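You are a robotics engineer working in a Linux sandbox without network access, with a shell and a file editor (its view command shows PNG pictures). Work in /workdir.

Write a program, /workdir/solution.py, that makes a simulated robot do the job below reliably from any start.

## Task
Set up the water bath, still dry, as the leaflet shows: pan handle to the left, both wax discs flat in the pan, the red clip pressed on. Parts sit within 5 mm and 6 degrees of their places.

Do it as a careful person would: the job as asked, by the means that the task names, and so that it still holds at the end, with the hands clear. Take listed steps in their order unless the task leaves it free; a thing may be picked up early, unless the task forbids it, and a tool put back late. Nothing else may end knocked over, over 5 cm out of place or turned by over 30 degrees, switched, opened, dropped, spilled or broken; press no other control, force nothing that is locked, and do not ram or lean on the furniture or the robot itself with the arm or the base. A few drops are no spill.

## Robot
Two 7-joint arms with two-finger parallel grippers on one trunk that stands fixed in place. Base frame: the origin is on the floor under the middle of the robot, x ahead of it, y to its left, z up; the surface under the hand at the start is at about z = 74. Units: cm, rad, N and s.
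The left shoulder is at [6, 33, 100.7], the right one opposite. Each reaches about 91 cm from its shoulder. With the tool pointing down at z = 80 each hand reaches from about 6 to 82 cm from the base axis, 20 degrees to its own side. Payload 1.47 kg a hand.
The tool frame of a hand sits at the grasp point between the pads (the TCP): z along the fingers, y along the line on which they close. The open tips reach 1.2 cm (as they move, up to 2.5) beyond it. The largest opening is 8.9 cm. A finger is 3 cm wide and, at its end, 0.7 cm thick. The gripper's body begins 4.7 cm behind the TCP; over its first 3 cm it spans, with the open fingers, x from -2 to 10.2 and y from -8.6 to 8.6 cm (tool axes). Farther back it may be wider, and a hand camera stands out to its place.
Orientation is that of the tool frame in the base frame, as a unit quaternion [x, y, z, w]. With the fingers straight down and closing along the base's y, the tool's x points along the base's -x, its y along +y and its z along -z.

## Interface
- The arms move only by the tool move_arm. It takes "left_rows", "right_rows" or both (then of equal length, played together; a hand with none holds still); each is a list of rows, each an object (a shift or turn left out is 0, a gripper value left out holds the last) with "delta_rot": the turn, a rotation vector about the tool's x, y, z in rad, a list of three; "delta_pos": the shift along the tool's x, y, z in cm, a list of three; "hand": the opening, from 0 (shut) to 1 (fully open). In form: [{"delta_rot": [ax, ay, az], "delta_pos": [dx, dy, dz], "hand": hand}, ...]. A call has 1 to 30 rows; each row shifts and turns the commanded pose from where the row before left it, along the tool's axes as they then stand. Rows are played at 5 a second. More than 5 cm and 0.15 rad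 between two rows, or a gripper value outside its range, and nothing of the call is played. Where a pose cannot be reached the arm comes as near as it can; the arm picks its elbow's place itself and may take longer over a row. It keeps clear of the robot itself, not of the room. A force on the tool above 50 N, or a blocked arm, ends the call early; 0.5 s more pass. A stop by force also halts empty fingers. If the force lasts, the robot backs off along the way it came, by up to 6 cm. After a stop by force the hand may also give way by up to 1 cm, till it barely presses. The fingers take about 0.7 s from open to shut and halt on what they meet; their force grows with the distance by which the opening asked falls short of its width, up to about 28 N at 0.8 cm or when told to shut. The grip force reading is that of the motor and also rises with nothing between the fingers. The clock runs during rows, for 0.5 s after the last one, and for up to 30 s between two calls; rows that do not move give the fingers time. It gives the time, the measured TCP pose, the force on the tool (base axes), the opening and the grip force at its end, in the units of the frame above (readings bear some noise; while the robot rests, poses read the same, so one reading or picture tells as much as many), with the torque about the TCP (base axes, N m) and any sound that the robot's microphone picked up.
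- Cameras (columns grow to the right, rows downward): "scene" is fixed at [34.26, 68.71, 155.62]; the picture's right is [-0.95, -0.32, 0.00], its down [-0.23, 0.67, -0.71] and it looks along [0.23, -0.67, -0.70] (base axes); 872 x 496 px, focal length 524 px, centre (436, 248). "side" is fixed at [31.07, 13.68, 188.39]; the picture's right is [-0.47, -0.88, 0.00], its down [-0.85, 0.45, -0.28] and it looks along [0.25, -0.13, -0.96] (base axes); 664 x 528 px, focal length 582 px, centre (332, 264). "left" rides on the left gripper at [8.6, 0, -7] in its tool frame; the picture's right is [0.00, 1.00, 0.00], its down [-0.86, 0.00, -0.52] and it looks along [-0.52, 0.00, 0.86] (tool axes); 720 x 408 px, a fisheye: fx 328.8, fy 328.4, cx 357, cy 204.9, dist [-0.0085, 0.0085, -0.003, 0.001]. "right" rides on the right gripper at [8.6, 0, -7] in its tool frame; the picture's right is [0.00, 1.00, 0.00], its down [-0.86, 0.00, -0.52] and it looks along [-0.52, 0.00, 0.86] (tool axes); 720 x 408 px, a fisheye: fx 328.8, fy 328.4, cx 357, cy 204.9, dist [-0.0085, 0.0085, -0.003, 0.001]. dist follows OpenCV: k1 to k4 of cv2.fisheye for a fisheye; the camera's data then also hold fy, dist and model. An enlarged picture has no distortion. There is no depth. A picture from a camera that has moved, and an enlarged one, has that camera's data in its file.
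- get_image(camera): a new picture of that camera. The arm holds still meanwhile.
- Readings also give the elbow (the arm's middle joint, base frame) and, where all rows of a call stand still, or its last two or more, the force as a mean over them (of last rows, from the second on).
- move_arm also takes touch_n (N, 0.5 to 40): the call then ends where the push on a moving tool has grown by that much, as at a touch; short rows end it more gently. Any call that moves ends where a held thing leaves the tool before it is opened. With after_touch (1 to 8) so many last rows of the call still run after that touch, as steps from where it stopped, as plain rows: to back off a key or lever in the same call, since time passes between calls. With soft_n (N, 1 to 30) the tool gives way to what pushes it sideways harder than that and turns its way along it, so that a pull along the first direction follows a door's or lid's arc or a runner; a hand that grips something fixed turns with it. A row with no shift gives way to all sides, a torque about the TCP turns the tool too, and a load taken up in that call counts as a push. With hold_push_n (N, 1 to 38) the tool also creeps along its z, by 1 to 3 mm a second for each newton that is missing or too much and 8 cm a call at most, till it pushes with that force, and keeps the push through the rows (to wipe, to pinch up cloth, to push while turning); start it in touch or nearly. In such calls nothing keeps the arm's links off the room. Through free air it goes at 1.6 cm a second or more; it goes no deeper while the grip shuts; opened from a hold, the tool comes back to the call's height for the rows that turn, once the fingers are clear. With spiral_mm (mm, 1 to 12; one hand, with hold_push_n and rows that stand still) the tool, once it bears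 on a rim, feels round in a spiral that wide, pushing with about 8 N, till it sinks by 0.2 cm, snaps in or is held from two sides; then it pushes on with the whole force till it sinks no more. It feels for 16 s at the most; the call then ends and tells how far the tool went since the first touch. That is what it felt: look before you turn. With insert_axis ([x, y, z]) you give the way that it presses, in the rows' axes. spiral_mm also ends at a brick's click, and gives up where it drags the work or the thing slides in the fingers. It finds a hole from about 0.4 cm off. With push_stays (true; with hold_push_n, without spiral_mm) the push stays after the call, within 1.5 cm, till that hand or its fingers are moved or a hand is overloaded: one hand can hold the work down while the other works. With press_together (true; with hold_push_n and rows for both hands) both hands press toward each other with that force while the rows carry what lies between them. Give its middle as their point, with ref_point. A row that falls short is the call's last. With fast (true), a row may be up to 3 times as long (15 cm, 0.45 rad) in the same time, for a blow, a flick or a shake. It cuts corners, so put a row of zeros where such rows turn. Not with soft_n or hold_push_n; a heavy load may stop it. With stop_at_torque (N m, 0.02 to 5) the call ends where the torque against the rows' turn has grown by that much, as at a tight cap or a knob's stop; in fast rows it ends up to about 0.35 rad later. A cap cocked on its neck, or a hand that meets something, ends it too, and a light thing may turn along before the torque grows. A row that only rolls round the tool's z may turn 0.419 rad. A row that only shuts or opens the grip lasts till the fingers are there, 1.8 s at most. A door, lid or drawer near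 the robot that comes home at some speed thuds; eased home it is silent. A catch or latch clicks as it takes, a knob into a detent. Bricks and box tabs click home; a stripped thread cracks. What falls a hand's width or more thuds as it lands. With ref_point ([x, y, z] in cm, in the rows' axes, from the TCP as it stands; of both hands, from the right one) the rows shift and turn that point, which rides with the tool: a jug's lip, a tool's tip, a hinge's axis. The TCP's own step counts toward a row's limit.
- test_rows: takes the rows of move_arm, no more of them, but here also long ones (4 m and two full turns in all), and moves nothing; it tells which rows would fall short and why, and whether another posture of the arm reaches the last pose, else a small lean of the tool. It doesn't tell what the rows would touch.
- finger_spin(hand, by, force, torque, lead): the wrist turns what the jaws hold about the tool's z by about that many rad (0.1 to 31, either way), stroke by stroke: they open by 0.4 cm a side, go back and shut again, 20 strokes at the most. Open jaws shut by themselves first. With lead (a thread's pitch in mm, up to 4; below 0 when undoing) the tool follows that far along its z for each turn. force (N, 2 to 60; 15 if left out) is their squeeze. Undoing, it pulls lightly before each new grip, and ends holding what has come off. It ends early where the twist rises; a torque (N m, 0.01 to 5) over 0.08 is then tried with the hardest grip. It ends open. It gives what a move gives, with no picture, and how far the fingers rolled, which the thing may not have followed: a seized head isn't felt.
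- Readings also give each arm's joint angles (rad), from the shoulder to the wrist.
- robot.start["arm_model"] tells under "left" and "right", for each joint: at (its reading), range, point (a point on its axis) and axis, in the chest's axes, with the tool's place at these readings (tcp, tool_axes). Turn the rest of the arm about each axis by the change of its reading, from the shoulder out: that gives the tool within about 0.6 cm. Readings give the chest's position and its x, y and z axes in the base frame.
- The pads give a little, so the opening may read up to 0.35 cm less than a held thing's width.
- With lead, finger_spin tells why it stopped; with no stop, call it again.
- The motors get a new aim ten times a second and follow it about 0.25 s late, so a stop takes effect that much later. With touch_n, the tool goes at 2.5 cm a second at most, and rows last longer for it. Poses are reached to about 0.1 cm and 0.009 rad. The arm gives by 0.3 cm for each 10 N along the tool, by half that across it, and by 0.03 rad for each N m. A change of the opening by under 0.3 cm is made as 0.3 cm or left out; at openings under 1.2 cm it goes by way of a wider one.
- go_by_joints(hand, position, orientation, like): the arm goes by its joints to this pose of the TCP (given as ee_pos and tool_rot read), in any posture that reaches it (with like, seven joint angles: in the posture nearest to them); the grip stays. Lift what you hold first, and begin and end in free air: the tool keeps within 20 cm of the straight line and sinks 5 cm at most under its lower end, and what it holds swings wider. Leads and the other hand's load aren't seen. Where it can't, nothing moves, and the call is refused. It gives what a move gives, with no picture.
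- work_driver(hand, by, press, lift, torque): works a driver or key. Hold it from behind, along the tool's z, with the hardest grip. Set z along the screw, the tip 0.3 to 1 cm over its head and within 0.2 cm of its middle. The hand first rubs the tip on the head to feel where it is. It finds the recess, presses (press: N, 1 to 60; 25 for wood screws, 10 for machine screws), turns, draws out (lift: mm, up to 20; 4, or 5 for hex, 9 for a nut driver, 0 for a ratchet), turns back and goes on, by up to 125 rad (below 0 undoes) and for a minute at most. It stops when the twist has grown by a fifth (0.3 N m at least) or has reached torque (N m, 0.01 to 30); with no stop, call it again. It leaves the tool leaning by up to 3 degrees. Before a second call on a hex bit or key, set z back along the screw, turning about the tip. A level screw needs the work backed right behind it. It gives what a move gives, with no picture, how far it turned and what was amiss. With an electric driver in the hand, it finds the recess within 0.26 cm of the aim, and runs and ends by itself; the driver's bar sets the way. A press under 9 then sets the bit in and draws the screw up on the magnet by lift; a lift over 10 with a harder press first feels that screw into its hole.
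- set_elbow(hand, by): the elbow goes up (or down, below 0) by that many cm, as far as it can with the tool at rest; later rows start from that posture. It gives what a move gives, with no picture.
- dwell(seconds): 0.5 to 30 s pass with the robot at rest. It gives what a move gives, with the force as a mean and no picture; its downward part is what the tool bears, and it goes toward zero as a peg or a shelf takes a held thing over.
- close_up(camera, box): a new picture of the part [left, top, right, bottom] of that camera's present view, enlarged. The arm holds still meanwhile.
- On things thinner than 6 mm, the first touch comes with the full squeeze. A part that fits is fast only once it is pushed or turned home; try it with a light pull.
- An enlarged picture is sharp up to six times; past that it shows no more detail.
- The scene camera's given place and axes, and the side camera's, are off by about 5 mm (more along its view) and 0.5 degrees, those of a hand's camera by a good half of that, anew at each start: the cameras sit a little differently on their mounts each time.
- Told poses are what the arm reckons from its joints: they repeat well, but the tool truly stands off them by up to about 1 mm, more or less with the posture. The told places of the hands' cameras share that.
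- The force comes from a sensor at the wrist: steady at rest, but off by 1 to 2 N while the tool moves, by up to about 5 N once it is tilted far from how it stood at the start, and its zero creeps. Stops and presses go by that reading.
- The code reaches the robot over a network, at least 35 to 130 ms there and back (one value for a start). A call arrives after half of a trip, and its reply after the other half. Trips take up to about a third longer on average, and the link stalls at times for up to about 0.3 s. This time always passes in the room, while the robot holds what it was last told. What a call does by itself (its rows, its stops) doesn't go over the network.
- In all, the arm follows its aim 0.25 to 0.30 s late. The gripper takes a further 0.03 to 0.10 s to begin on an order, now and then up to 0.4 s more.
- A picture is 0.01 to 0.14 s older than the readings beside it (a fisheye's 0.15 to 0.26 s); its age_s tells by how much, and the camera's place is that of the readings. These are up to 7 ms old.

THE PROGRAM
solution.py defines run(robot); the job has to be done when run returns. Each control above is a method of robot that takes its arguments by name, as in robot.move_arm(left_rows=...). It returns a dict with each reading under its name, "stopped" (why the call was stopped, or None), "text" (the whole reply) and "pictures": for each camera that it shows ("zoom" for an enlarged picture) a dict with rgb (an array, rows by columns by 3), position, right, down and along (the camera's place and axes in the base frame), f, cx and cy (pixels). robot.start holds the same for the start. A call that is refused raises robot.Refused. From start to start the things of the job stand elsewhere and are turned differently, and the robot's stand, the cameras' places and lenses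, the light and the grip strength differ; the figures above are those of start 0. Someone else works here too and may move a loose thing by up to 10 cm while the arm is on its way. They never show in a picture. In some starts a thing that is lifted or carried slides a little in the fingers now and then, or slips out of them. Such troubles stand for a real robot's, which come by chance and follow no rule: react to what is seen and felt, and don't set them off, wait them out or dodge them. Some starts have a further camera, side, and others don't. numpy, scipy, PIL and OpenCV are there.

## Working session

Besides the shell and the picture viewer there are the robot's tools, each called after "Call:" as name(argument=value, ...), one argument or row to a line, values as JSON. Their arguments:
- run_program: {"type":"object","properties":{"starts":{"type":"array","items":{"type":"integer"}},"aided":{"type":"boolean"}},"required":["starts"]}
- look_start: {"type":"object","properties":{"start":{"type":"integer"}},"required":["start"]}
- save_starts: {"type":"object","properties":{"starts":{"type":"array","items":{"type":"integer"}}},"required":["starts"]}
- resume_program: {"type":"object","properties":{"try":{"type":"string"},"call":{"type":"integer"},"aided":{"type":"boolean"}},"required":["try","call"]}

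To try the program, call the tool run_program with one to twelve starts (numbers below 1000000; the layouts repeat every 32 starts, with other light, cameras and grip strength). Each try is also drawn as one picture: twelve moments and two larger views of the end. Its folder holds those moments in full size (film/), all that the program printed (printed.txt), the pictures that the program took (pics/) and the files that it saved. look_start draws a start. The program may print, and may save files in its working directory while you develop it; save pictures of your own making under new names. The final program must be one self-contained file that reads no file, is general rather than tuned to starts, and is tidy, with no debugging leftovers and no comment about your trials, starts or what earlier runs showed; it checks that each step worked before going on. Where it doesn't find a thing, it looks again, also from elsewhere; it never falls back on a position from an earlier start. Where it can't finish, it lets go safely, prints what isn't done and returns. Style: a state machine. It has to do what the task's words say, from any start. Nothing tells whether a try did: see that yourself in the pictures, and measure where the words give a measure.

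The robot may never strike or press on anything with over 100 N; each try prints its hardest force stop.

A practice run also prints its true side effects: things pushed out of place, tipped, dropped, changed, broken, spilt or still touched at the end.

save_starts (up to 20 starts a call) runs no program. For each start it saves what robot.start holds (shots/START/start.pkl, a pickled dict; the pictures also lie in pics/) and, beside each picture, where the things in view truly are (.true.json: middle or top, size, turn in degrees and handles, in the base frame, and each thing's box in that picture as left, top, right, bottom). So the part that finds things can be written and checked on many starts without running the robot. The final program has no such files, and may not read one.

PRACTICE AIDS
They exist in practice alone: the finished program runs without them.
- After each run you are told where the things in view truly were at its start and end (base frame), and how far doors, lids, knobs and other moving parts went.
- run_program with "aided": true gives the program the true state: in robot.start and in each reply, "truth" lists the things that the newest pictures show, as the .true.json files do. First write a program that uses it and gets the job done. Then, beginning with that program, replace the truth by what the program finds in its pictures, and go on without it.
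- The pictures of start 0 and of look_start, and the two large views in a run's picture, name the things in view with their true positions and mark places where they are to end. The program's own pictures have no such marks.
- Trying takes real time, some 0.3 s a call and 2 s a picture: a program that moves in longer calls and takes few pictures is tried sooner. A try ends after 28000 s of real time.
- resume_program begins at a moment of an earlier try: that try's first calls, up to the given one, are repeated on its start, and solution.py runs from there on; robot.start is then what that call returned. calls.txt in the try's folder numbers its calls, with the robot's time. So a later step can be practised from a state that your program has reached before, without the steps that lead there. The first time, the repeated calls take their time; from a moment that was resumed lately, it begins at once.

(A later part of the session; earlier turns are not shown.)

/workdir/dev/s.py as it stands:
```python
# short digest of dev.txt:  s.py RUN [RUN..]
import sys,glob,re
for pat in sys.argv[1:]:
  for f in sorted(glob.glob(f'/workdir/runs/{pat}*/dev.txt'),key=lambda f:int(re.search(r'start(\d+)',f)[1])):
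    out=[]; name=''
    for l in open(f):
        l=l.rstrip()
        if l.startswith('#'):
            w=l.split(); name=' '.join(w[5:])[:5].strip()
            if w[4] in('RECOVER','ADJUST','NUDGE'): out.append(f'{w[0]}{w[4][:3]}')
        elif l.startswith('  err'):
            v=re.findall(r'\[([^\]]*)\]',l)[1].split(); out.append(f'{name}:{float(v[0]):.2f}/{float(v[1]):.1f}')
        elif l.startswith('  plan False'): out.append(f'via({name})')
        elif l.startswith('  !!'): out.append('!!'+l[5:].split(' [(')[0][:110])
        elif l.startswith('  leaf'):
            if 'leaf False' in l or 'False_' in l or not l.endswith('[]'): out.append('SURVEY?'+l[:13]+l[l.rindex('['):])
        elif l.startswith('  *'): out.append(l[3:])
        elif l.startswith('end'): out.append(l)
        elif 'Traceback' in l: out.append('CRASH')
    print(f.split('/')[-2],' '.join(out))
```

```bash
cd /workdir; cat src/80_skills.py
```

```text
# ---------------------------------------------------------------------------------------------
# Skills
# ---------------------------------------------------------------------------------------------

WORKSPACE = np.array([(36, -62, 72), (100, 62, 88)])
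FIRST_STATIONS = [((61, 40, 115), 0, 22), ((61, 13, 115), 0, 22)]
LAST_STATIONS = [((54, 48, 116), -50, 15), ((64, 24, 112), -80, 25), ((57, 9, 114), -20, 30)]
GOOD_SCORE, SURE_SCORE = 0.45, 0.7
TOUCH, MOST_PUSH = 2.5, 45.0


class Lost(Trouble):
    """A thing is not where it was believed to be."""


class Worker:
    """Moves the arms about the scene, looks at it, and keeps what is known of it up to date."""

    def __init__(self, robot):
        self.arms = [Arm(robot, side) for side in ("left", "right")]
        self.scene = Scene()
        self.arm = None
        self.held = None
        self.grip = None

    def nearest_arm(self, T):
        """The arm to work at a pose with; the one at work is favoured."""
        return min(self.arms, key=lambda arm: np.linalg.norm(arm.chain.points[0] - T[:3, 3]) - 10 * (arm is self.arm))

    def travel(self, arm, target, gap=None):
        """Take a hand through free air to a pose, with the other hand out of the way."""
        if self.arm not in (None, arm) or (arm.swivel > 1.2 and not self.held and target is not arm.parking):
            self.park()
        self.arm = arm
        bodies = [(hand_shape(min(arm.gap, gap or FULL_GAP)), np.eye(4))]
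        if self.held:
            bodies.append((self.held.shape, inverse(self.grip.tool)))
        path = route(arm, target, bodies, self.scene, self.scene.things(self.held))
        self.follow(path, gap=gap)
        if 0.4 < arm.swivel < 1.3 and arm.joints[1] > 0.3:
            arm.raise_elbow()

    def follow(self, path, **options):
        stopped = self.arm.move(path, **options)
        if stopped:
            raise Trouble(f"the {self.arm.side} arm stopped: {stopped}")
        miss = separation(self.arm.tool, path[-1])[0]
        if miss > 0.25:
            self.arm.aim = self.arm.tool
        if miss > 1.0:
            raise Trouble(f"the {self.arm.side} arm fell short")

    def park(self):
        if self.arm:
            self.travel(self.arm, self.arm.parking, FULL_GAP)
            if self.arm.swivel > 0.4:
                self.arm.go_by_joints(self.arm.parking)
        self.arm = None

    # Looking

    def stations(self, thorough):
        """Rounds of (arm, tool pose) to look from: over the workspace, over the bath, and from elsewhere."""
        def spread(stations):
            return [(arm, pose((x, y * arm.outward, z), tool_down(yaw * arm.outward * DEG, lean * DEG)))
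                    for arm in sorted(self.arms, key=lambda arm: arm is not self.arm)
                    for (x, y, z), yaw, lean in stations]

        yield spread(FIRST_STATIONS), not thorough
        if self.scene.warmer.pose is not None:
            arm = self.nearest_arm(self.scene.warmer.pose)
            tools = [camera_over(self.scene.warmer.pose[:3, 3] + shift, tool_down(-30 * DEG * arm.outward, lean * DEG))
                     for shift, lean in (((1, 0, 42), 30), ((-9, 5 * arm.outward, 39), 45))]
            yield [(arm, tool) for tool in tools], True
        yield spread(LAST_STATIONS), True

    def survey(self, thorough):
        """Look over the workspace and find all that is not in its place yet."""
        views = []
        for stations, enough in self.stations(thorough):
            for arm, tool in stations:
                self.travel(arm, tool, FULL_GAP)
                if not arm.calibrated:
                    arm.calibrate()
                    arm.set_gap(FULL_GAP)
                views.append(arm.look())
            if self.find_fixtures(views) and enough and self.find_parts(views):
                return

    def find_fixtures(self, views):
        scene = self.scene
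        if scene.warmer.pose is None:
            fit = search(WARMER_LOOKS, views, [(Evidence(views, *WORKSPACE), np.arange(77, 83.1, 0.8))], [])
            if fit is None:
                return False
            scene.warmer.pose = levelled(fit.pose, WARMER.centre)
        if scene.leaflet is None:
            behind = apply(scene.warmer.pose, BOARD.outline)[:, 0].max() + 1.5
            evidence = Evidence(views, (behind, *WORKSPACE[0, 1:]), WORKSPACE[1])
            fit = search(LEAFLET_LOOKS, views, [(evidence, [scene.table_level])], [], SLIDING)
            scene.leaflet = (LEAFLET, fit.pose) if fit else (LEAFLET_ROOM, scene.warmer.pose @ LEAFLET_ROOM_PLACE)
        return True

    def find_parts(self, views):
        """Search the board and the table, and at any height the bath and where a part last was."""
        scene = self.scene

        def around(T, height):
            low, high = np.add(T[:3, 3] * [1, 1, 0], [(-14, -14, WORKSPACE[0, 2]), (14, 14, scene.board_level + height)])
            return Evidence(views, low, high), np.arange(scene.table_level, high[2], 0.8)

        loose = {part: part.pose for part in scene.parts if not part.placed}
        for part in loose:
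            part.pose = None
        height = max(apply(T, shape.outline)[:, 2].max() for shape, T in scene.things() if shape.radius < 15)
        areas = [(Evidence(views, *WORKSPACE), (scene.board_level, scene.table_level)),
                 around(scene.warmer.pose, height - scene.board_level + 1)]
        for part, last in loose.items():
            others = scene.things()
            hints = [scene.seat(part)] * scene.in_turn(part) * (part.picks > 0) + [last] * (last is not None)
            nearby = [] if last is None else [around(last, 6)]
            fit = search(part.looks, views, areas + nearby, others, hints=hints)
            if fit:
                part.pose = part.settled(fit, views, others).pose
                if abs(part.pose[2, 3] - scene.board_level) < 0.3:
                    part.pose[2, 3] = scene.board_level
        lower, upper = scene.discs
        if not lower.placed and upper.pose is not None and (
                lower.pose is None or separation(upper.pose, scene.seat(lower))[0] < 2):
            lower.pose, upper.pose = upper.pose, lower.pose
        return all(part.pose is not None for part in loose)

    def inspect(self, part):
        """Measure a part's pose from close by."""
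        arm, scene = self.nearest_arm(part.pose), self.scene
        others = scene.things(part)
        views = []
        for tool in vantages(arm, part.shape, part.pose, others, scene.ground()):
            self.travel(arm, tool, FULL_GAP)
            views.append(arm.look(part.outline(1.2)))
        fit = part.settled(part.fit([part.pose], views, others), views, others)
        if fit.score < GOOD_SCORE or np.nanmin(fit.scores) < GOOD_SCORE - 0.1:
            raise Lost(f"the {part.name} is not where it was")
        part.pose = fit.pose
        lower, upper = scene.discs
        if part is upper and lower.placed:
            starts = [lower.pose] + [shifted(lower.pose, shift) for shift in 0.5 * ring_points(6)]
            fit = lower.fit(starts, views, scene.things(lower), SHIFTING)
            if fit.score > SURE_SCORE and fit.count > 20:
                lower.pose = fit.pose

    def glance(self, part):
        """Follow a part at rest in one more view; returns how far it lay off."""
        view, others = self.arm.look(part.outline(1.2)), self.scene.things(part)
        if len(visible_edges(part.shape, part.pose, view, others)) < 30:
            return 0.0
        fit = part.fit([part.pose], [view], others, SHIFTING if part.placed else SLIDING)
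        if fit.score < GOOD_SCORE:
            raise Lost(f"the {part.name} is not where it was")
        moved, part.pose = separation(part.pose, fit.pose)[0], fit.pose
        return moved

    def measure_grip(self):
        """See how the held part sits in the fingers."""
        arm, part, in_tool = self.arm, self.held, inverse(self.grip.tool)
        part.pose = arm.tool @ in_tool
        view = arm.look(part.outline(1.15))
        tool = arm.seen_tool
        axes = np.kron(np.eye(2), tool[:3, :3])
        starts = [tool @ pose(slide * EZ, turn(swing * DEG * EY)) @ in_tool
                  for slide, swing in [(0, swing) for swing in either_way(6, 14, 25)] + [(0.4, 0)]]
        fit = part.fit(starts, [view], self.scene.things(part), axes @ IN_FINGERS @ axes.T)
        if fit.score < GOOD_SCORE:
            raise Trouble(f"the {part.name} is not seen in the fingers")
        part.pose, self.grip = fit.pose, Grasp(inverse(fit.pose) @ tool, self.grip.width)

    # Handling

    def feel_towards(self, target, way, slow=0.8):
        """Move to a pose, slowly over the last stretch along `way`.  Returns whether a touch ended it."""
        stopped = None
        if (target[:3, 3] - self.arm.aim[:3, 3]) @ unit(way) > slow:
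            stopped = self.arm.move([shifted(target, -slow * unit(way))], step=0.4, touch_n=TOUCH)
        return bool(stopped or self.arm.move([target], step=0.12, touch_n=TOUCH))

    def approach(self, part, hold, gap):
        """Bring a hand to its standoff.  Returns whether the part still lies as planned."""
        self.travel(hold.arm, shifted(hold.tool, hold.standoff), gap)
        return self.glance(part) < 0.5

    def grasp(self, part, hold):
        """From the standoff, close the fingers on a part."""
        arm, tool = hold.arm, part.pose @ hold.grasp.tool
        self.follow([shifted(tool, hold.standoff)])
        if self.feel_towards(tool, -hold.standoff) and separation(arm.tool, tool)[0] > 0.3:
            arm.move([shifted(tool, hold.standoff)])
            raise Lost(f"the fingers met something on their way to the {part.name}")
        if not arm.squeeze(hold.grasp.width) or abs(arm.gap - hold.grasp.width) > 0.45:
            arm.set_gap(hold.gap)
            arm.move([shifted(tool, hold.standoff)])
            raise Lost(f"the fingers missed the {part.name}")
        self.held, self.grip = part, hold.grasp

    def lift(self, shift):
        start = self.arm.aim
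        self.follow([shifted(start, up * EZ) for up in (0.2, 0.6)] + [shifted(start, shift)], step=1.2)

    def lower(self, hold, beyond):
        """Lower the held part till it touches, or is so far `beyond` the place of a hold.  Where
        it catches on the way, try next where the way in is then most likely to be."""
        arm, part, axes = self.arm, self.held, hold.place[:3, :2]
        doubt, steps = np.array(part.doubt), np.linspace(-3, 3, 61)
        grid = np.stack(np.meshgrid(steps, steps, indexing="ij"), axis=-1)
        offsets, belief = grid * doubt, np.exp(-0.5 * np.sum(grid ** 2, axis=-1))
        reach = np.hypot(0.7 * np.array(part.play), 0.025) / (doubt * (steps[1] - steps[0]))
        for _ in range(int(5 * np.prod(doubt / part.play)) + 1):
            chance = ndimage.gaussian_filter(belief, reach, mode="constant")
            goal = shifted(hold.tool, axes @ offsets[np.unravel_index(chance.argmax(), chance.shape)])
            over = shifted(goal, (arm.aim[2, 3] - goal[2, 3]) * EZ)
            stopped = arm.move([over, shifted(goal, -beyond * EZ)], step=0.13, touch_n=TOUCH)
            miss = arm.tool[:3, 3] - hold.tool[:3, 3]
            if stopped and not arm.squeeze(self.grip.width):
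                raise Trouble(f"the {part.name} slipped out")
            if not stopped or miss[2] < part.guided:
                return
            belief *= 1 - 0.85 * np.exp(-0.5 * np.sum(((offsets - miss @ axes) / part.play) ** 2, axis=-1))
            arm.move([shifted(arm.aim, 0.35 * EZ)])
        self.lift(1.5 * EZ)
        raise Trouble(f"the {part.name} catches on its way down")

    def release(self, hold):
        """Open the fingers and draw them back."""
        arm, part = self.arm, self.held
        part.pose, self.held = arm.tool @ inverse(self.grip.tool), None
        arm.set_gap(hold.gap)
        self.follow([shifted(arm.aim, hold.standoff)], step=1.0)

    def touch(self, hold):
        """Set the shut fingertips on a part.  Returns whether they met it."""
        self.travel(hold.arm, shifted(hold.tool, hold.standoff), 0)
        self.follow([hold.tool], step=0.5)
        return self.feel_towards(shifted(hold.tool, -1.5 * EZ), -EZ, 1.8)

    def leave(self, hold):
        """Draw the shut fingertips back from a touch."""
        self.arm.move([shifted(self.arm.aim, 0.8 * EZ)], step=0.4)
        self.arm.rest()
        self.follow([shifted(hold.tool, hold.standoff)], step=1.0)

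    def push_home(self):
        """From a touch, bear down harder and harder till something snaps.  The arm's give to the
        sides is made up for, as it would tip the work.  Returns whether it snapped."""
        arm = self.arm
        touch, unloaded, zero, arm.heard = arm.tool, arm.aim, arm.push, ""
        while "snap" not in arm.heard and arm.push - zero < MOST_PUSH and touch[2, 3] - arm.tool[2, 3] < 1.5:
            step = 0.8 * np.concatenate([touch[:3, 3] - arm.tool[:3, 3], rotvec(touch[:3, :3] @ arm.tool[:3, :3].T)])
            step[2] = -0.25
            if arm.move([nudged(arm.aim, step, arm.aim[:3, 3])]):
                break
        arm.move([unloaded], step=0.4)
        return "snap" in arm.heard

    def withdraw(self):
        """Rise from whatever the hand has come to, as far as there is room."""
        arm, things = self.arm, self.scene.things(self.held)
        hand, arm.aim = hand_shape(arm.gap), arm.tool
        least, top = min(LEAST_ROOM, clearance(hand, arm.aim, things, 1) - 0.1), arm.aim
        while top[2, 3] < min(arm.aim[2, 3] + 10, self.scene.board_level + 24):
            higher = shifted(top, EZ)
            if clearance(hand, higher, things, 1) < least or not arm.chain.solve([higher])[1][0]:
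                break
            top = higher
        arm.move([top], step=1.0)

    def set_down(self, place=None):
        """Put the held part on the board, at best at a given place."""
        planner = Planner(self.scene, [self.arm], self.held, [self.grip])
        stances = (self.held.looks.stances[0], (self.arm.tool @ inverse(self.grip.tool))[:3, :3])
        spots = (places for stance in stances for places in planner.free_spots(stance))
        for places in itertools.chain([] if place is None else [[place]], spots):
            raised = [shifted(T, up * EZ) for T in places for up in (0, 0.3, 0.7, 1.5, 3)]
            hold = planner.sites(raised, planner.now, LIFT)[0].hold(0)
            if hold:
                self.travel(self.arm, shifted(hold.tool, LIFT * EZ))
                self.feel_towards(shifted(hold.tool, -3.5 * EZ), -EZ, 4.5)
                self.release(hold)
                return
        raise Trouble(f"there is no place to set the {self.held.name} down")

    def free_hand(self):
        """Get the hand that was at work empty and clear."""
        arm, part = self.arm, self.held
        if arm is None:
            return
        if part:
            part.pose = arm.tool @ inverse(self.grip.tool)
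            if not arm.squeeze(self.grip.width):
                self.held = None
            elif part.placed:
                arm.set_gap(self.grip.width + 0.7)
                self.held = None
        self.withdraw()
        if self.held:
            self.set_down()

    def let_go(self):
        """Lower what the hand holds till it touches, and open."""
        arm = self.arm
        self.feel_towards(shifted(arm.aim, (self.scene.table_level - arm.aim[2, 3]) * EZ), -EZ)
        arm.set_gap(self.grip.width + 1.0)
        self.held.pose, self.held = arm.tool @ inverse(self.grip.tool), None
        self.withdraw()
```

```bash
cd /workdir; cat src/90_job.py; cat dev/h.py; cat dev/off.py
```

```text
# ---------------------------------------------------------------------------------------------
# The job
# ---------------------------------------------------------------------------------------------

WANTED, ALLOWED = (0.25, 2.5 * DEG), (0.5, 6 * DEG)
AWKWARD, NEAR = 3.5, 0.9
MOST_PICKS, MOST_ADJUSTMENTS, MOST_TROUBLES = 9, 3, 20


class State(Enum):
    START = auto()
    SURVEY = auto()
    CHOOSE = auto()
    CHECK = auto()
    PLAN = auto()
    PICK = auto()
    SET_DOWN = auto()
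    CARRY = auto()
    PLACE = auto()
    PRESS = auto()
    ADJUST = auto()
    NUDGE = auto()
    REVIEW = auto()
    RECOVER = auto()
    FINISH = auto()
    END = auto()


class Job:
    """The state machine.  Each state is a method that returns the next state."""

    def __init__(self, robot):
        self.robot, self.worker = robot, Worker(robot)
        self.scene = self.worker.scene
        self.part = self.move = self.put = None
        self.to_seat = self.snapped = self.reviewed = False
        self.foreseen = set()
        self.troubles = 0

    def run(self, state=State.START):
        while state is not State.END:
            try:
                state = getattr(self, state.name.lower())()
            except (Trouble, self.robot.Refused) as trouble:
                print(f"{state.name.lower()}: {trouble}")
                if state in (State.PICK, State.CARRY, State.PLACE):
                    self.move.pick.grasp.cost += 0.7
                self.troubles += 1
                state = State.RECOVER if self.troubles < MOST_TROUBLES else State.FINISH

    def planner(self, part, grasps=None):
        return Planner(self.scene, self.worker.arms, part, grasps)

    def start(self):
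        for arm in self.worker.arms:
            arm.go_by_joints(arm.parking)
        return State.SURVEY

    def survey(self):
        scene, first = self.scene, self.scene.warmer.pose is None
        self.worker.survey(thorough=not first)
        if scene.warmer.pose is None:
            raise Trouble("the warmer is not in sight")
        if first:
            self.worker.inspect(scene.warmer)
        return State.REVIEW

    def choose(self):
        """Put right what sits a little off.  Else take the leaflet's next part, unless a later
        one has to be moved out of a spot that will be too tight by its turn."""
        scene = self.scene
        lower, upper = scene.discs
        for self.part in scene.in_sight():
            if self.part.follows or self.part is lower or self.part.adjustments >= MOST_ADJUSTMENTS:
                continue
            if not all(scene.within(part, *WANTED) for part in (scene.discs if self.part is upper else [self.part])):
                return State.NUDGE if self.part is upper else State.ADJUST
        waiting = [part for part in scene.parts if not part.placed]
        if not waiting:
            return State.FINISH if self.reviewed else State.REVIEW
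        self.part = waiting[0]
        if self.part.pose is None:
            raise Lost(f"the {self.part.name} is not in sight")
        for later in waiting[1:]:
            if later.pose is not None and later not in self.foreseen and later.shape.radius < 5:
                self.foreseen.add(later)
                if self.planner(later).direct(AWKWARD) is None:
                    self.part = later
                    break
        return State.CHECK

    def check(self):
        """See from close by whether the part is in its seat."""
        scene, part = self.scene, self.part
        if part is scene.clip and scene.in_turn(part) and not part.picks:
            self.worker.inspect(part.base)
        self.worker.inspect(part)
        part.placed = scene.in_turn(part) and scene.seated(part)
        if part.placed and part is scene.clip and not self.snapped:
            part.placed = False
            return State.PRESS
        return State.CHOOSE if part.placed else State.PLAN

    def plan(self):
        scene, part = self.scene, self.part
        if part.picks >= MOST_PICKS:
            return State.FINISH
        planner = self.planner(part)
        direct, detour = planner.direct(), None
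        if direct is None or (direct.cost > AWKWARD and not part.picks):
            detour = planner.by_spot(direct.cost - 0.5 if direct else np.inf)
        self.move, self.to_seat = detour or direct, detour is None
        if detour is None and not scene.in_turn(part):
            return State.CHOOSE
        if self.move is None:
            raise Trouble(f"the {part.name} cannot be grasped where it lies")
        return State.PICK

    def pick(self):
        worker, part, hold = self.worker, self.part, self.move.pick
        if not worker.approach(part, hold, hold.gap):
            return State.CHECK
        part.picks, part.adjustments, self.reviewed = part.picks + 1, 0, False
        worker.grasp(part, hold)
        worker.lift(hold.standoff)
        worker.measure_grip()
        self.put = self.move.put
        return State.CARRY if self.to_seat else State.SET_DOWN

    def set_down(self):
        self.worker.set_down(self.put.place)
        return State.CHOOSE

    def plan_put(self):
        """The hold that seats the part as it now sits in the fingers, at best turned as planned."""
        worker, part = self.worker, self.part
        planner = Planner(self.scene, [worker.arm], part, [worker.grip])
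        for site in planner.seat_sites([part.nearest_alike(self.scene.seat(part), self.put.place)]) + planner.seats:
            if site.hold(0):
                return site.hold(0)
        raise Trouble(f"the {part.name} sits badly in the fingers")

    def carry(self):
        """Bring the part over its seat, till the camera sees it there."""
        worker, part = self.worker, self.part
        self.put = self.plan_put()
        worker.travel(worker.arm, shifted(self.put.tool, part.hover * EZ))
        for _ in range(4):
            worker.measure_grip()
            worker.glance(part.base)
            self.put = self.plan_put()
            above = shifted(self.put.tool, part.hover * EZ)
            distance, angle = separation(worker.arm.aim, above)
            if distance < 1.0 and angle < 8 * DEG:
                worker.follow([above], step=0.5, turn_step=0.05)
            else:
                worker.travel(worker.arm, above)
            if distance < 0.3 and angle < 2 * DEG:
                return State.PLACE
        raise Trouble(f"the {part.name} does not stay put in the fingers")

    def place(self):
        """Lower the part onto its seat, and let go."""
        worker, part = self.worker, self.part
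        if not (part.follows or part.falls[0]):
            worker.lower(self.put, -NEAR)
            worker.measure_grip()
            self.put = self.plan_put()
        seat = self.scene.seat(part)
        worker.lower(self.put, 0 if self.put.place[2, 3] > seat[2, 3] + 0.1 else 0.5)
        worker.release(self.put)
        part.pose = shifted(part.pose, (seat[2, 3] - part.pose[2, 3]) * EZ)
        if not part.placed:
            return State.CHECK
        for rider in self.scene.parts:
            if rider.rests_on(part):
                rider.pose = part.pose @ inverse(self.move.pick.place) @ rider.pose
        return State.REVIEW

    def press(self):
        """Press the clip home with the shut fingertips."""
        worker, clip = self.worker, self.part
        clip.pose = pose(clip.pose[:3, 3], clip.base.pose[:3, :3])
        hold = self.planner(clip, CLIP_TOUCHES).hold_in_place()
        if hold is None:
            raise Trouble("the clip cannot be reached to press it")
        self.snapped, self.reviewed = worker.touch(hold) and worker.push_home(), False
        worker.leave(hold)
        if not self.snapped:
            hold.grasp.cost += 1.0
            raise Trouble("the clip did not snap on")
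        worker.travel(hold.arm, hold.arm.aim, FULL_GAP)
        clip.placed = True
        return State.REVIEW

    def adjust(self):
        """Lift a seated part a little, with all that it carries, to place it better."""
        worker, part = self.worker, self.part
        hold = self.planner(part).hold_in_place()
        part.adjustments += 1 if hold else MOST_ADJUSTMENTS
        if hold is None:
            return State.CHOOSE
        self.move, self.put, self.reviewed = Move(hold, hold), hold, False
        hold.grasp.cost += 0.3
        if not worker.approach(part, hold, hold.gap):
            return State.REVIEW
        worker.grasp(part, hold)
        worker.lift(NEAR * EZ)
        return State.PLACE

    def nudge(self):
        """Slide the wax discs with the shut fingertips: under a light push the upper one slides
        on the lower one, and under a firm push both go together."""
        worker, (lower, upper) = self.worker, self.scene.discs
        hold = self.planner(upper, DISC_TOUCHES).hold_in_place()
        low, high = [(self.scene.seat(disc) - disc.pose)[:3, 3] * [1, 1, 0] for disc in (lower, upper)]
        alone = np.linalg.norm(high - low) > WANTED[0] and upper.adjustments % 2 == 0
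        shift, push, discs = (high - low, 1.0, [upper]) if alone else ((high + low) / 2, 5.0, [lower, upper])
        upper.adjustments += 1 if hold else MOST_ADJUSTMENTS
        if hold is None or np.linalg.norm(shift) < 0.15:
            return State.CHOOSE
        self.reviewed = False
        if worker.touch(hold):
            start = worker.arm.aim
            worker.arm.move([start] * 4 + [shifted(start, 1.15 * shift)], step=0.4, hold_push_n=push)
            for disc in discs:
                disc.pose = shifted(disc.pose, shift)
        worker.leave(hold)
        return State.CHECK

    def review(self):
        """Look over what has been built."""
        for part in self.scene.in_sight():
            part.placed = False
            self.worker.inspect(part)
            part.placed = self.scene.seated(part)
        self.reviewed = True
        return State.CHOOSE

    def recover(self):
        self.worker.free_hand()
        self.foreseen.clear()
        return State.SURVEY

    def finish(self):
        """Leave both hands empty and clear, and tell what is not done."""
        worker, scene = self.worker, self.scene
        with suppress(Trouble, self.robot.Refused):
            worker.free_hand()
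        with suppress(Trouble, self.robot.Refused):
            if worker.held:
                worker.let_go()
            worker.park()
        faults = [f"the {part.name} is not {'within its tolerance' if part.placed else 'in place'}"
                  for part in scene.parts if not (part.placed and scene.within(part, *ALLOWED))]
        print("Not done: " + "; ".join(faults) if faults else "The water bath is set up.")
        return State.END


def run(robot):
    Job(robot).run()

# ---- development harness
import pickle,time as _t,os,traceback
np.set_printoptions(precision=2,suppress=True,linewidth=170)
OPT=__OPT__
_log=open('dev.txt','w'); _jl=open('joints.txt','w')
def D(*a): print(*a,file=_log,flush=True)
def vec(T): return np.r_[T[:3,3],rotvec(T[:3,:3])/DEG]
class Rec:
    def __init__(s,r): s._r=r; s.start=r.start; s.Refused=r.Refused; s.n=0; s.clock=0; s.truth=None; s.views=[]
    def __getattr__(s,n):
        f=getattr(s._r,n)
        def g(**k):
            r=f(**k); s.n+=1; s.clock=r.get('clock',s.clock)
            if r.get('truth'): s.truth=r['truth']
            if n in('move_arm','go_by_joints'):
                side='left' if 'left_rows' in k or k.get('hand')=='left' else 'right'; print(s.n,side,*r[side+'_ee_pos'],*r[side+'_tool_rot'],*r[side+'_joint angles'],*r[side+'_elbow'],r[side+'_finger_gap'],*r[side+'_contact_force'],file=_jl,flush=True)
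            snd=[l for l in r['text'].split('\n') if l.startswith('heard')]
            if r.get('stopped') or snd:
                side='left' if 'left_rows' in k else 'right'
                D(f'   #{s.n} {n} stop:',(r.get('stopped') or '').replace('the force on the tool changed by as much as was asked; the commanded pose now lies on the row\'s line, as far along as the tool got','touch'),snd,np.array(r.get(side+'_contact_force',[])))
            return r
        return g
_fit=fit_shape; FITS=[]
def fit_shape(shape,start,views,others=(),*a,**k):
    f=_fit(shape,start,views,others,*a,**k); FITS.append((shape,start,views,others,f)); del FITS[:-40]; return f
def overlay(v,shape,T,others,out=420):
    px=project_edges(shape.edges[visible_edges(shape,T,v,others)],T,v)[1]; k=out/max(v.size)
    im=np.clip(cv2.resize(v.rgb,None,fx=k,fy=k,interpolation=cv2.INTER_AREA)*1.3,0,255).astype(np.uint8)
    for u in (px+.5)*k-.5: cv2.circle(im,(int(u[0]*16),int(u[1]*16)),12,(0,255,0),-1,cv2.LINE_AA,4)
    c=np.zeros((out,out,3),np.uint8); c[:im.shape[0],:im.shape[1]]=im[:out,:out]; return c[:,:,::-1]
def traced(cls,name):
    f=getattr(cls,name)
    def g(self,*a,**k):
        global DEPTH
        if not DEPTH: FITS.clear()
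        DEPTH+=1; part=a[0] if a and name!='measure_grip' else self.held; before=part.pose; grip=self.grip
        try: return f(self,*a,**k)
        finally:
            DEPTH-=1; mine=[x for x in FITS if x[0] is part.shape]; n=ROBOT.n
            if mine:
                sh,st,vs,oth,ft=min(mine,key=lambda x:separation(x[4].pose,part.pose)[0]) if part.pose is not before else max(mine,key=lambda x:x[4].score)
                ch=vec(inverse(grip.tool)@self.grip.tool) if name=='measure_grip' else np.r_[part.pose[:3,3]-before[:3,3],rotvec(part.pose[:3,:3]@before[:3,:3].T)/DEG]
                D(f'  #{n} {name} {part.name}',round(float(ft.score),2),np.array(ft.scores),ft.count,'d',ch,'at',part.pose[:3,3],f'tilt {tilt(ft.pose)/DEG:.1f} hd {heading(part.pose)/DEG:.1f}')
                cv2.imwrite(f'v{n:03d}_{name[:4]}_{part.name[:5].strip()}.jpg',np.hstack([overlay(v,sh,ft.pose,oth) for v in vs]))
                if OPT.get('views'): pickle.dump(dict(part=part.name,start=st,pose=ft.pose,views=[dict(rgb=v.rgb,f=v.f,cx=v.centre[0]+.5,cy=v.centre[1]+.5,camera=v.camera,tool=v.covers[0][1]) for v in vs],gap=self.arm.gap,scene=snap(JOB)),open(f'v{n:03d}_{name[:4]}_{part.name[:5].strip()}.pkl','wb'))
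    setattr(cls,name,g)
DEPTH=0
_mv=Arm.move
def move(a,targets,*x,**k):
    r=_mv(a,targets,*x,**k)
    if not r: print('   miss',a.tool[:3,3]-a.aim[:3,3],rotvec(a.tool[:3,:3]@a.aim[:3,:3].T)/DEG,file=_jl,flush=True)
    return r
Arm.move=move
for _n in('inspect','glance','measure_grip'): traced(Worker,_n)
_fp=Worker.find_parts
def find_parts(self,views):
    before=snap(JOB); r=_fp(self,views)
    if not r: pickle.dump(dict(views=[dict(rgb=v.rgb,f=v.f,cx=v.centre[0]+.5,cy=v.centre[1]+.5,camera=v.camera,tool=v.covers[0][1]) for v in views],gap=FULL_GAP,scene=before,start=START),open(f'survey{ROBOT.n:03d}.pkl','wb'))
    return r
Worker.find_parts=find_parts
def snap(job):
    w,sc=job.worker,job.scene; allp=[sc.warmer]+sc.parts
    ix=lambda p:None if p is None else allp.index(p)
    H=lambda h:h and (h.arm.side,h.grasp.tool,h.grasp.width,h.place,h.gap,h.standoff,h.cost)
    return dict(parts=[(p.pose,p.placed) for p in allp],leaf=sc.leaflet and (sc.leaflet[0] is LEAFLET,sc.leaflet[1]),part=ix(job.part),held=ix(w.held),grip=w.grip and (w.grip.tool,w.grip.width),
      arm=w.arm and w.arm.side,arms=[(a.aim,a.camera_error,a.calibrated) for a in w.arms],move=job.move and (H(job.move.pick),H(job.move.put)),put=H(job.put),to_seat=job.to_seat,snapped=job.snapped,foreseen=[ix(p) for p in job.foreseen])
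def restore(job,d):
    w,sc=job.worker,job.scene; allp=[sc.warmer]+sc.parts; A={a.side:a for a in w.arms}
    P=lambda i:None if i is None else allp[i]
    H=lambda h:h and Hold(A[h[0]],Grasp(h[1],h[2]),*h[3:])
    for p,(T,pl) in zip(allp,d['parts']): p.pose,p.placed=T,pl
    sc.leaflet=d['leaf'] and (LEAFLET if d['leaf'][0] else LEAFLET_ROOM,d['leaf'][1]); job.part=P(d['part']); w.held=P(d['held']); w.grip=d['grip'] and Grasp(*d['grip'])
    w.arm=A.get(d['arm']); job.move=d['move'] and Move(*map(H,d['move'])); job.put=H(d['put']); job.to_seat=d['to_seat']; job.snapped=d.get('snapped',False); job.foreseen={P(i) for i in d['foreseen']}
    for a,x in zip(w.arms,d['arms']): a.aim,a.camera_error,a.calibrated=x
def hdesc(h): return f"{h.arm.side[0]} w{h.grasp.width} g{h.gap:.1f} c{h.cost:.1f} sl{angle_between(h.tool[:3,2],-EZ)/DEG:.0f} at{h.tool[:3,3]} cam{np.arctan2(h.tool[1,0],h.tool[0,0])/DEG:.0f}"
def staged(state):
    f=getattr(Job,state.name.lower())
    def g(self):
        pickle.dump(dict(snap(self),state=state.name,start=START),open(f's{ROBOT.n:03d}_{state.name}.pkl','wb'))
        D(f'#{ROBOT.n} t{ROBOT.clock:.0f} w{_t.time()-T0:.0f} cpu{_t.process_time():.0f} {state.name} {self.part.name if self.part else ""}')
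        if OPT.get('until')==(state.name,self.part and self.part.name): return State.END
        try: r=f(self)
        except Exception as e: D('  !!',repr(e),[(a.joints,a.aim[:3,3]) for a in self.worker.arms if a is self.worker.arm]); raise
        if state is State.PLAN and self.move: D('  plan',self.to_seat,round(self.move.cost,1),hdesc(self.move.pick),'->',hdesc(self.move.put))
        if state is State.SURVEY: D('  leaf',self.scene.leaflet[0] is LEAFLET,'cal',[(a.calibrated,vec(a.camera_error)) for a in self.worker.arms],[p.name for p in self.scene.parts if p.pose is None])
        if state is State.CHECK and r is not State.PLAN: D('  err',(inverse(self.scene.seat(self.part))@self.part.pose)[:3,3],np.array(self.part.errors(self.scene.seat(self.part)))/[1,DEG])
        if state is State.FINISH: D('  * FINAL',*[f"{p.name[:3]}:{p.errors(self.scene.seat(p))[0]:.2f}/{p.errors(self.scene.seat(p))[1]/DEG:.1f}" if p.placed else p.name[:3]+':NO' for p in self.scene.parts])
        return r
    setattr(Job,state.name.lower(),g)
def run(robot):
    global ROBOT,JOB,START,T0
    T0=_t.time(); ROBOT=Rec(robot); state=State.START
    d=OPT.get('resume') and pickle.load(open(OPT['resume'],'rb'))
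    START=d['start'] if d else dict({k:v for k,v in robot.start.items() if k not in('pictures','truth')},pictures={s:dict(robot.start['pictures'][s],rgb=np.zeros(robot.start['pictures'][s]['rgb'].shape[:2]+(0,))) for s in('left','right')})
    ROBOT.start=START; JOB=Job(ROBOT)
    if d:
        ROBOT.n=int(os.path.basename(OPT['resume'])[1:].split('_')[0]); restore(JOB,d); state=State[OPT.get('state',d['state'])]
        r=robot.start if 'left_ee_pos' in robot.start else ROBOT.dwell(seconds=.5)
        for a in JOB.worker.arms: a.reading=r
    globals().update(OPT.get('set',{}))
    for s in State:
        if s is not State.END: staged(s)
    if 'setup' in globals(): setup(JOB)
    try: (experiment(JOB) if 'experiment' in globals() else JOB.run(state))
    except Exception: D(traceback.format_exc()); print(traceback.format_exc()[-600:])
    D(f'end #{ROBOT.n} t{ROBOT.clock:.0f} w{_t.time()-T0:.0f}')
from lib import *
from types import SimpleNamespace as NS
_h=open('/workdir/dev/h.py').read()
exec(_h[_h.index('def snap'):_h.index('def staged')])
def load_job(f):
    d=pickle.load(open(f,'rb')); job=Job(NS(start=d['start'],Refused=Exception)); restore(job,d)
    for a in job.worker.arms:
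        q=a.chain.solve([a.aim])[0][0]
        a.reading=dict(a.reading,**{a.side+'_ee_pos':a.aim[:3,3],a.side+'_tool_rot':Rotation.from_matrix(a.aim[:3,:3]).as_quat(),a.side+'_joint angles':q})
    return job
def load_views(f):
    d=pickle.load(open(f,'rb'))
    d['V']=[View(v,v['camera'],[(fingers_shape(d['gap']),v['tool'])]) for v in d['views']]
    return d
```

View /workdir/start0/pics/000_scene.png

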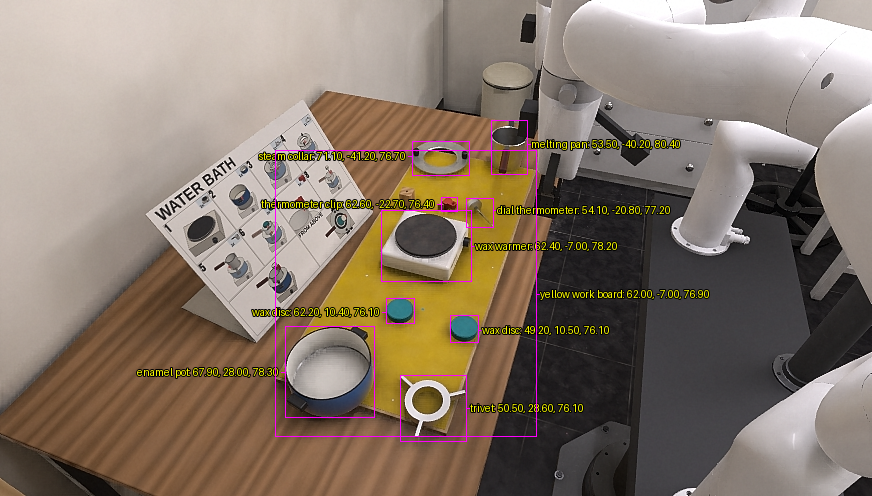

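```bash
cd /workdir; python3 dev/s.py 036; echo; grep -n "" runs/036_start1/dev.txt | sed -n '/#4[0-9][0-9] .*clip/,$p' | cut -c1-230 | head -90
```

```text
036_start1 via(upper) via(clip) pot:0.12/0.1 trive:0.13/0.4 colla:0.19/0.4 !!Lost('the pan is not where it was') #216REC pan:0.25/2.0 lower:0.25/0.0 upper:0.22/0.0 clip:0.17/0.2 !!Trouble('the clip did not snap on') #442REC #484ADJ #520ADJ #520ADJ clip:0.01/2.7 !!Trouble('the clip did not snap on') #592REC clip:0.15/3.2 !!Trouble('the thermometer cannot be grasped where it lies')  FINAL pot:0.05/0.2 tri:0.15/0.4 col:0.33/0.8 pan:0.07/1.7 low:0.21/0.4 upp:0.08/0.0 cli:0.02/0.0 the:NO end #702 t1221 w1173
036_start2 pot:0.07/0.2 trive:0.08/0.4 colla:0.10/0.1 pan:0.07/0.0 lower:0.12/0.0 upper:0.11/0.0 clip:0.25/3.7 !!Trouble('the thermometer cannot be grasped where it lies') #368REC via(therm) !!Lost('the thermometer is not where it was') #527REC SURVEY?  leaf True c['thermometer'] !!Lost('the upper wax disc is not where it was') #587REC SURVEY?  leaf True c['upper wax disc', 'thermometer'] #655ADJ !!Lost('the fingers met something on their way to the pan')  FINAL pot:0.11/0.2 tri:0.09/0.4 col:0.22/0.2 pan:0.31/6.3 low:NO upp:NO cli:0.07/0.1 the:NO end #663 t1188 w1083
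036_start4 via(lower) !!Trouble('the left arm stopped: stopped in row 5 (left hand): the held thing left the tool; the commanded pose  #53REC via(lower) !!Trouble('the left arm stopped: stopped in row 7 (left hand): the held thing left the tool; the commanded pose  #92REC via(lower) pot:0.20/0.6 trive:0.09/0.1 colla:0.19/0.1 pan:0.23/2.3 lower:0.45/0.0 #328ADJ #363ADJ upper:1.10/0.0 #403NUD upper:0.65/0.0 #421NUD upper:0.14/0.0 !!Trouble('the clip is not seen in the fingers') #458REC clip:0.15/1.0 #627ADJ !!Lost('the pan is not where it was')  FINAL pot:0.26/0.6 tri:0.12/0.1 col:0.25/0.1 pan:0.50/3.1 low:0.27/0.0 upp:0.44/0.0 cli:0.06/3.1 the:NO end #637 t1144 w1029
036_start6 via(upper) pot:0.05/0.3 trive:0.08/0.0 colla:0.08/0.3 !!Lost('the fingers missed the pan') #199REC SURVEY?  leaf True c['pan'] !!Lost('the pan is not in sight') #248REC SURVEY?  leaf True c['pan'] !!Lost('the pan is not in sight') #297REC SURVEY?  leaf True c['pan'] !!Lost('the pan is not in sight')  FINAL pot:0.21/0.3 tri:0.14/0.0 col:0.07/0.3 pan:NO low:NO upp:NO cli:NO the:NO end #350 t720 w638
036_start7 via(lower) pot:0.05/0.3 trive:0.06/0.3 colla:0.14/0.1 pan:0.11/0.5 lower:0.16/0.0 upper:0.44/0.0 #282NUD upper:0.13/0.0 via(clip) clip:0.09/3.7 therm:0.28/0.0 #513ADJ  FINAL pot:0.12/0.3 tri:0.09/0.3 col:0.13/0.1 pan:0.06/0.1 low:0.07/0.1 upp:0.18/0.0 cli:0.27/2.0 the:0.23/1.2 end #562 t958 w890
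036_start8 via(clip) via(therm) pot:0.13/0.1 trive:0.17/0.0 colla:0.13/0.2 !!Lost('the pan is not where it was') #200REC pan:0.08/0.6 lower:0.18/0.0 upper:0.15/0.0 clip:0.17/0.2 therm:0.14/0.0  FINAL pot:0.10/0.1 tri:0.18/0.0 col:0.19/0.0 pan:0.11/2.0 low:0.17/0.0 upp:0.21/0.0 cli:0.11/0.4 the:0.14/0.0 end #483 t846 w750

168:#413 t777 w716 cpu86 CHECK clip
169:  #419 inspect clip 0.88 [0.89 0.87] 410 d [0.02 0.   0.16 0.36 0.31 0.04] at [63.03  3.82 91.92] tilt 0.0 hd -91.8
170:  err [0.03 0.05 0.16] [0.17 0.2 ]
171:#419 t785 w722 cpu87 PRESS clip
172:   #422 move_arm stop: stopped in row 8 (left hand): touch [] [0.  0.1 1.2]
173:   #438 move_arm stop: stopped in row 1 (left hand): the arm was blocked; the commanded pose is now the measured one [] [-0.5  0.7  3.3]
174:  !! Trouble('the clip did not snap on') [(array([ 0.48,  0.56, -0.08,  1.22,  0.22,  1.31,  1.89]), array([63.01,  3.22, 99.19]))]
175:#442 t813 w761 cpu87 RECOVER clip
176:#443 t814 w761 cpu87 SURVEY clip
177:  leaf True cal [(np.True_, array([-0.11, -0.21, -0.1 ,  0.21, -0.12,  0.07])), (np.True_, array([-0.21,  0.3 ,  0.16, -0.03, -0.19,  0.16]))] []
178:#463 t841 w781 cpu90 REVIEW clip
179:  #471 inspect collar 0.89 [0.92 0.86] 327 d [-0.   -0.   -0.06  0.    0.    0.16] at [63.06  7.71 86.37] tilt 0.0 hd -90.3
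180:  #478 inspect pan 0.67 [0.69 0.64] 739 d [ 0.05 -0.09  0.03 -0.   -0.    0.72] at [63.16  7.43 83.15] tilt 0.0 hd -91.2
181:  #484 inspect upper wax disc 0.89 [0.86 0.92] 228 d [ 0.03 -0.14 -0.09  0.    0.   -0.  ] at [63.06  7.48 85.14] tilt 0.0 hd 134.9
182:#484 t868 w801 cpu93 CHOOSE clip
183:#484 t868 w801 cpu93 ADJUST pan
184:  #489 glance pan 0.74 [0.74] 240 d [-0.01  0.02 -0.   -0.   -0.   -0.  ] at [63.15  7.45 83.15] tilt 0.0 hd -91.2
185:#494 t889 w819 cpu93 PLACE pan
186:  #497 measure_grip pan 0.76 [0.76] 170 d [ 0.17  0.03 -0.09 -3.57  0.03  0.85] at [63.63  7.79 83.59] tilt 3.9 hd -90.4
187:   #498 move_arm stop: stopped in row 14 (left hand): touch [] [-0.5  0.1 -1. ]
188:#501 t899 w843 cpu94 REVIEW pan
189:  #508 inspect collar 0.8 [0.79 0.82] 316 d [ 0.12 -0.08  0.05  0.   -0.   -0.42] at [63.18  7.63 86.42] tilt 0.0 hd -90.7
190:  #514 inspect pan 0.69 [0.72 0.65] 734 d [ 0.18 -0.12  0.11  0.2  -0.08 -0.18] at [63.23  7.56 83.19] tilt 0.0 hd -89.9
191:  #520 inspect upper wax disc 0.75 [0.71 0.79] 244 d [ 0.2  -0.14  0.15  0.2  -0.08  0.  ] at [63.15  7.59 85.21] tilt 0.0 hd 136.5
192:#520 t929 w869 cpu97 CHOOSE pan
193:#520 t929 w869 cpu97 ADJUST collar
194:#520 t929 w871 cpu99 CHOOSE collar
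195:#520 t929 w871 cpu99 ADJUST pan
196:  #523 glance pan 0.66 [0.66] 266 d [-0.02  0.01 -0.   -0.   -0.   -0.  ] at [63.21  7.57 83.19] tilt 0.0 hd -89.9
197:#528 t945 w888 cpu99 PLACE pan
198:  #531 measure_grip pan 0.62 [0.62] 181 d [ 0.09  0.03  0.02 -3.82 -0.43  2.37] at [63.82  7.84 83.75] tilt 3.8 hd -87.6
199:   #532 move_arm stop: stopped in row 12 (left hand): touch [] [-0.3  0.4  0.2]
200:#535 t954 w916 cpu100 REVIEW pan
201:  #542 inspect collar 0.76 [0.74 0.79] 316 d [ 0.07  0.08 -0.   -0.   -0.   -0.07] at [63.26  7.71 86.42] tilt 0.0 hd -90.7
202:  #548 inspect pan 0.68 [0.72 0.65] 736 d [-0.05  0.03  0.08  0.17 -0.06 -1.2 ] at [63.15  7.8  83.2 ] tilt 0.0 hd -91.1
203:  #554 inspect upper wax disc 0.75 [0.71 0.8 ] 248 d [ 0.01  0.04  0.06  0.18 -0.05  0.  ] at [63.14  7.85 85.2 ] tilt 0.0 hd 136.4
204:#554 t984 w940 cpu103 CHOOSE pan
205:#554 t984 w940 cpu103 CHECK thermometer
206:  #561 inspect thermometer 0.81 [0.81 0.81] 302 d [ 0.08  0.07 -0.02  0.47 -0.1  -0.12] at [73.04 14.77 77.25] tilt 91.2 hd 166.0
207:#561 t996 w948 cpu104 PLAN thermometer
208:#561 t996 w952 cpu107 CHOOSE thermometer
209:#561 t996 w952 cpu107 CHECK clip
210:  #569 inspect clip 0.84 [0.84 0.84] 441 d [ 0.07  0.38 -0.03 -1.92 -1.54  0.48] at [63.08  4.12 91.86] tilt 2.5 hd -90.0
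211:  err [ 0.   -0.01  0.01] [0.01 2.73]
212:#569 t1017 w965 cpu108 PRESS clip
213:   #572 move_arm stop: stopped in row 8 (left hand): touch [] [-0.1  0.1  0.8]
214:   #588 move_arm stop: stopped in row 1 (left hand): the arm was blocked; the commanded pose is now the measured one [] [-0.7  0.5  3. ]
215:  !! Trouble('the clip did not snap on') [(array([ 0.17,  0.57,  0.36,  1.25, -0.04,  1.27, -1.1 ]), array([63.06,  3.52, 99.12]))]
216:#592 t1040 w1019 cpu108 RECOVER clip
217:#593 t1042 w1020 cpu108 SURVEY clip
218:  leaf True cal [(np.True_, array([-0.11, -0.21, -0.1 ,  0.21, -0.12,  0.07])), (np.True_, array([-0.21,  0.3 ,  0.16, -0.03, -0.19,  0.16]))] []
219:#613 t1067 w1039 cpu110 REVIEW clip
220:  #621 inspect collar 0.81 [0.86 0.76] 325 d [ 0.01  0.04 -0.   -0.    0.    0.12] at [63.27  7.74 86.41] tilt 0.0 hd -90.6
221:  #628 inspect pan 0.71 [0.7  0.72] 723 d [ 0.    0.02 -0.08  0.    0.   -0.47] at [63.16  7.82 83.12] tilt 0.0 hd -91.6
222:  #634 inspect upper wax disc 0.9 [0.93 0.88] 228 d [-0.    0.01 -0.1  -0.    0.    0.  ] at [63.14  7.86 85.1 ] tilt 0.0 hd 136.4
223:#634 t1097 w1061 cpu113 CHOOSE clip
224:#634 t1097 w1061 cpu113 CHECK thermometer
225:  #643 inspect thermometer 0.84 [0.84 0.84] 327 d [ 0.06  0.04 -0.01 -0.52  0.11 -0.21] at [73.02 14.76 77.27] tilt 90.3 hd 167.0
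226:#643 t1115 w1072 cpu114 PLAN thermometer
227:#643 t1115 w1077 cpu118 CHOOSE thermometer
228:#643 t1115 w1077 cpu118 CHECK clip
229:  #651 inspect clip 0.83 [0.82 0.85] 431 d [ 0.04 -0.09  0.04 -3.1  -0.92 -0.46] at [63.01  4.08 91.89] tilt 3.2 hd -91.3
230:  err [ 0.07 -0.04  0.12] [0.15 3.25]
231:#651 t1135 w1090 cpu119 PRESS clip
232:   #654 move_arm stop: stopped in row 8 (left hand): touch [] [ 0.1 -0.1  0.8]
233:   #663 move_arm stop:  ['heard: snap'] [-1.3 -2.3 23.9]
234:#668 t1157 w1125 cpu119 REVIEW clip
235:  #675 inspect collar 0.7 [0.7 0.7] 312 d [-0.   -0.    0.02  0.   -0.   -0.08] at [63.27  7.74 86.43] tilt 0.0 hd -90.7
236:  #681 inspect pan 0.68 [0.7  0.66] 728 d [-0.02 -0.02  0.07 -0.   -0.   -0.03] at [63.14  7.8  83.19] tilt 0.0 hd -91.6
237:  #687 inspect upper wax disc 0.84 [0.82 0.86] 240 d [-0.01 -0.03  0.06  0.   -0.   -0.  ] at [63.13  7.84 85.16] tilt 0.0 hd 136.4
238:  #693 inspect clip 0.88 [0.89 0.87] 405 d [ 0.03  0.06 -0.05 -0.    0.   -0.05] at [63.05  4.14 91.84] tilt 0.0 hd -91.6
239:#693 t1198 w1155 cpu123 CHOOSE clip
240:#693 t1198 w1155 cpu123 CHECK thermometer
241:  #700 inspect thermometer 0.84 [0.85 0.84] 328 d [ 0.01  0.02 -0.    0.64 -0.14 -0.02] at [73.03 14.78 77.26] tilt 90.9 hd 164.4
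242:#700 t1207 w1162 cpu123 PLAN thermometer
243:  !! Trouble('the thermometer cannot be grasped where it lies') [(array([-0.43,  1.07,  0.51,  1.05,  0.51,  1.27, -1.9 ]), array([73.72, 25.42, 85.65]))]
244:#700 t1207 w1166 cpu128 FINISH thermometer
245:  * FINAL pot:0.05/0.2 tri:0.15/0.4 col:0.33/0.8 pan:0.07/1.7 low:0.21/0.4 upp:0.08/0.0 cli:0.02/0.0 the:NO
246:end #702 t1221 w1173
```

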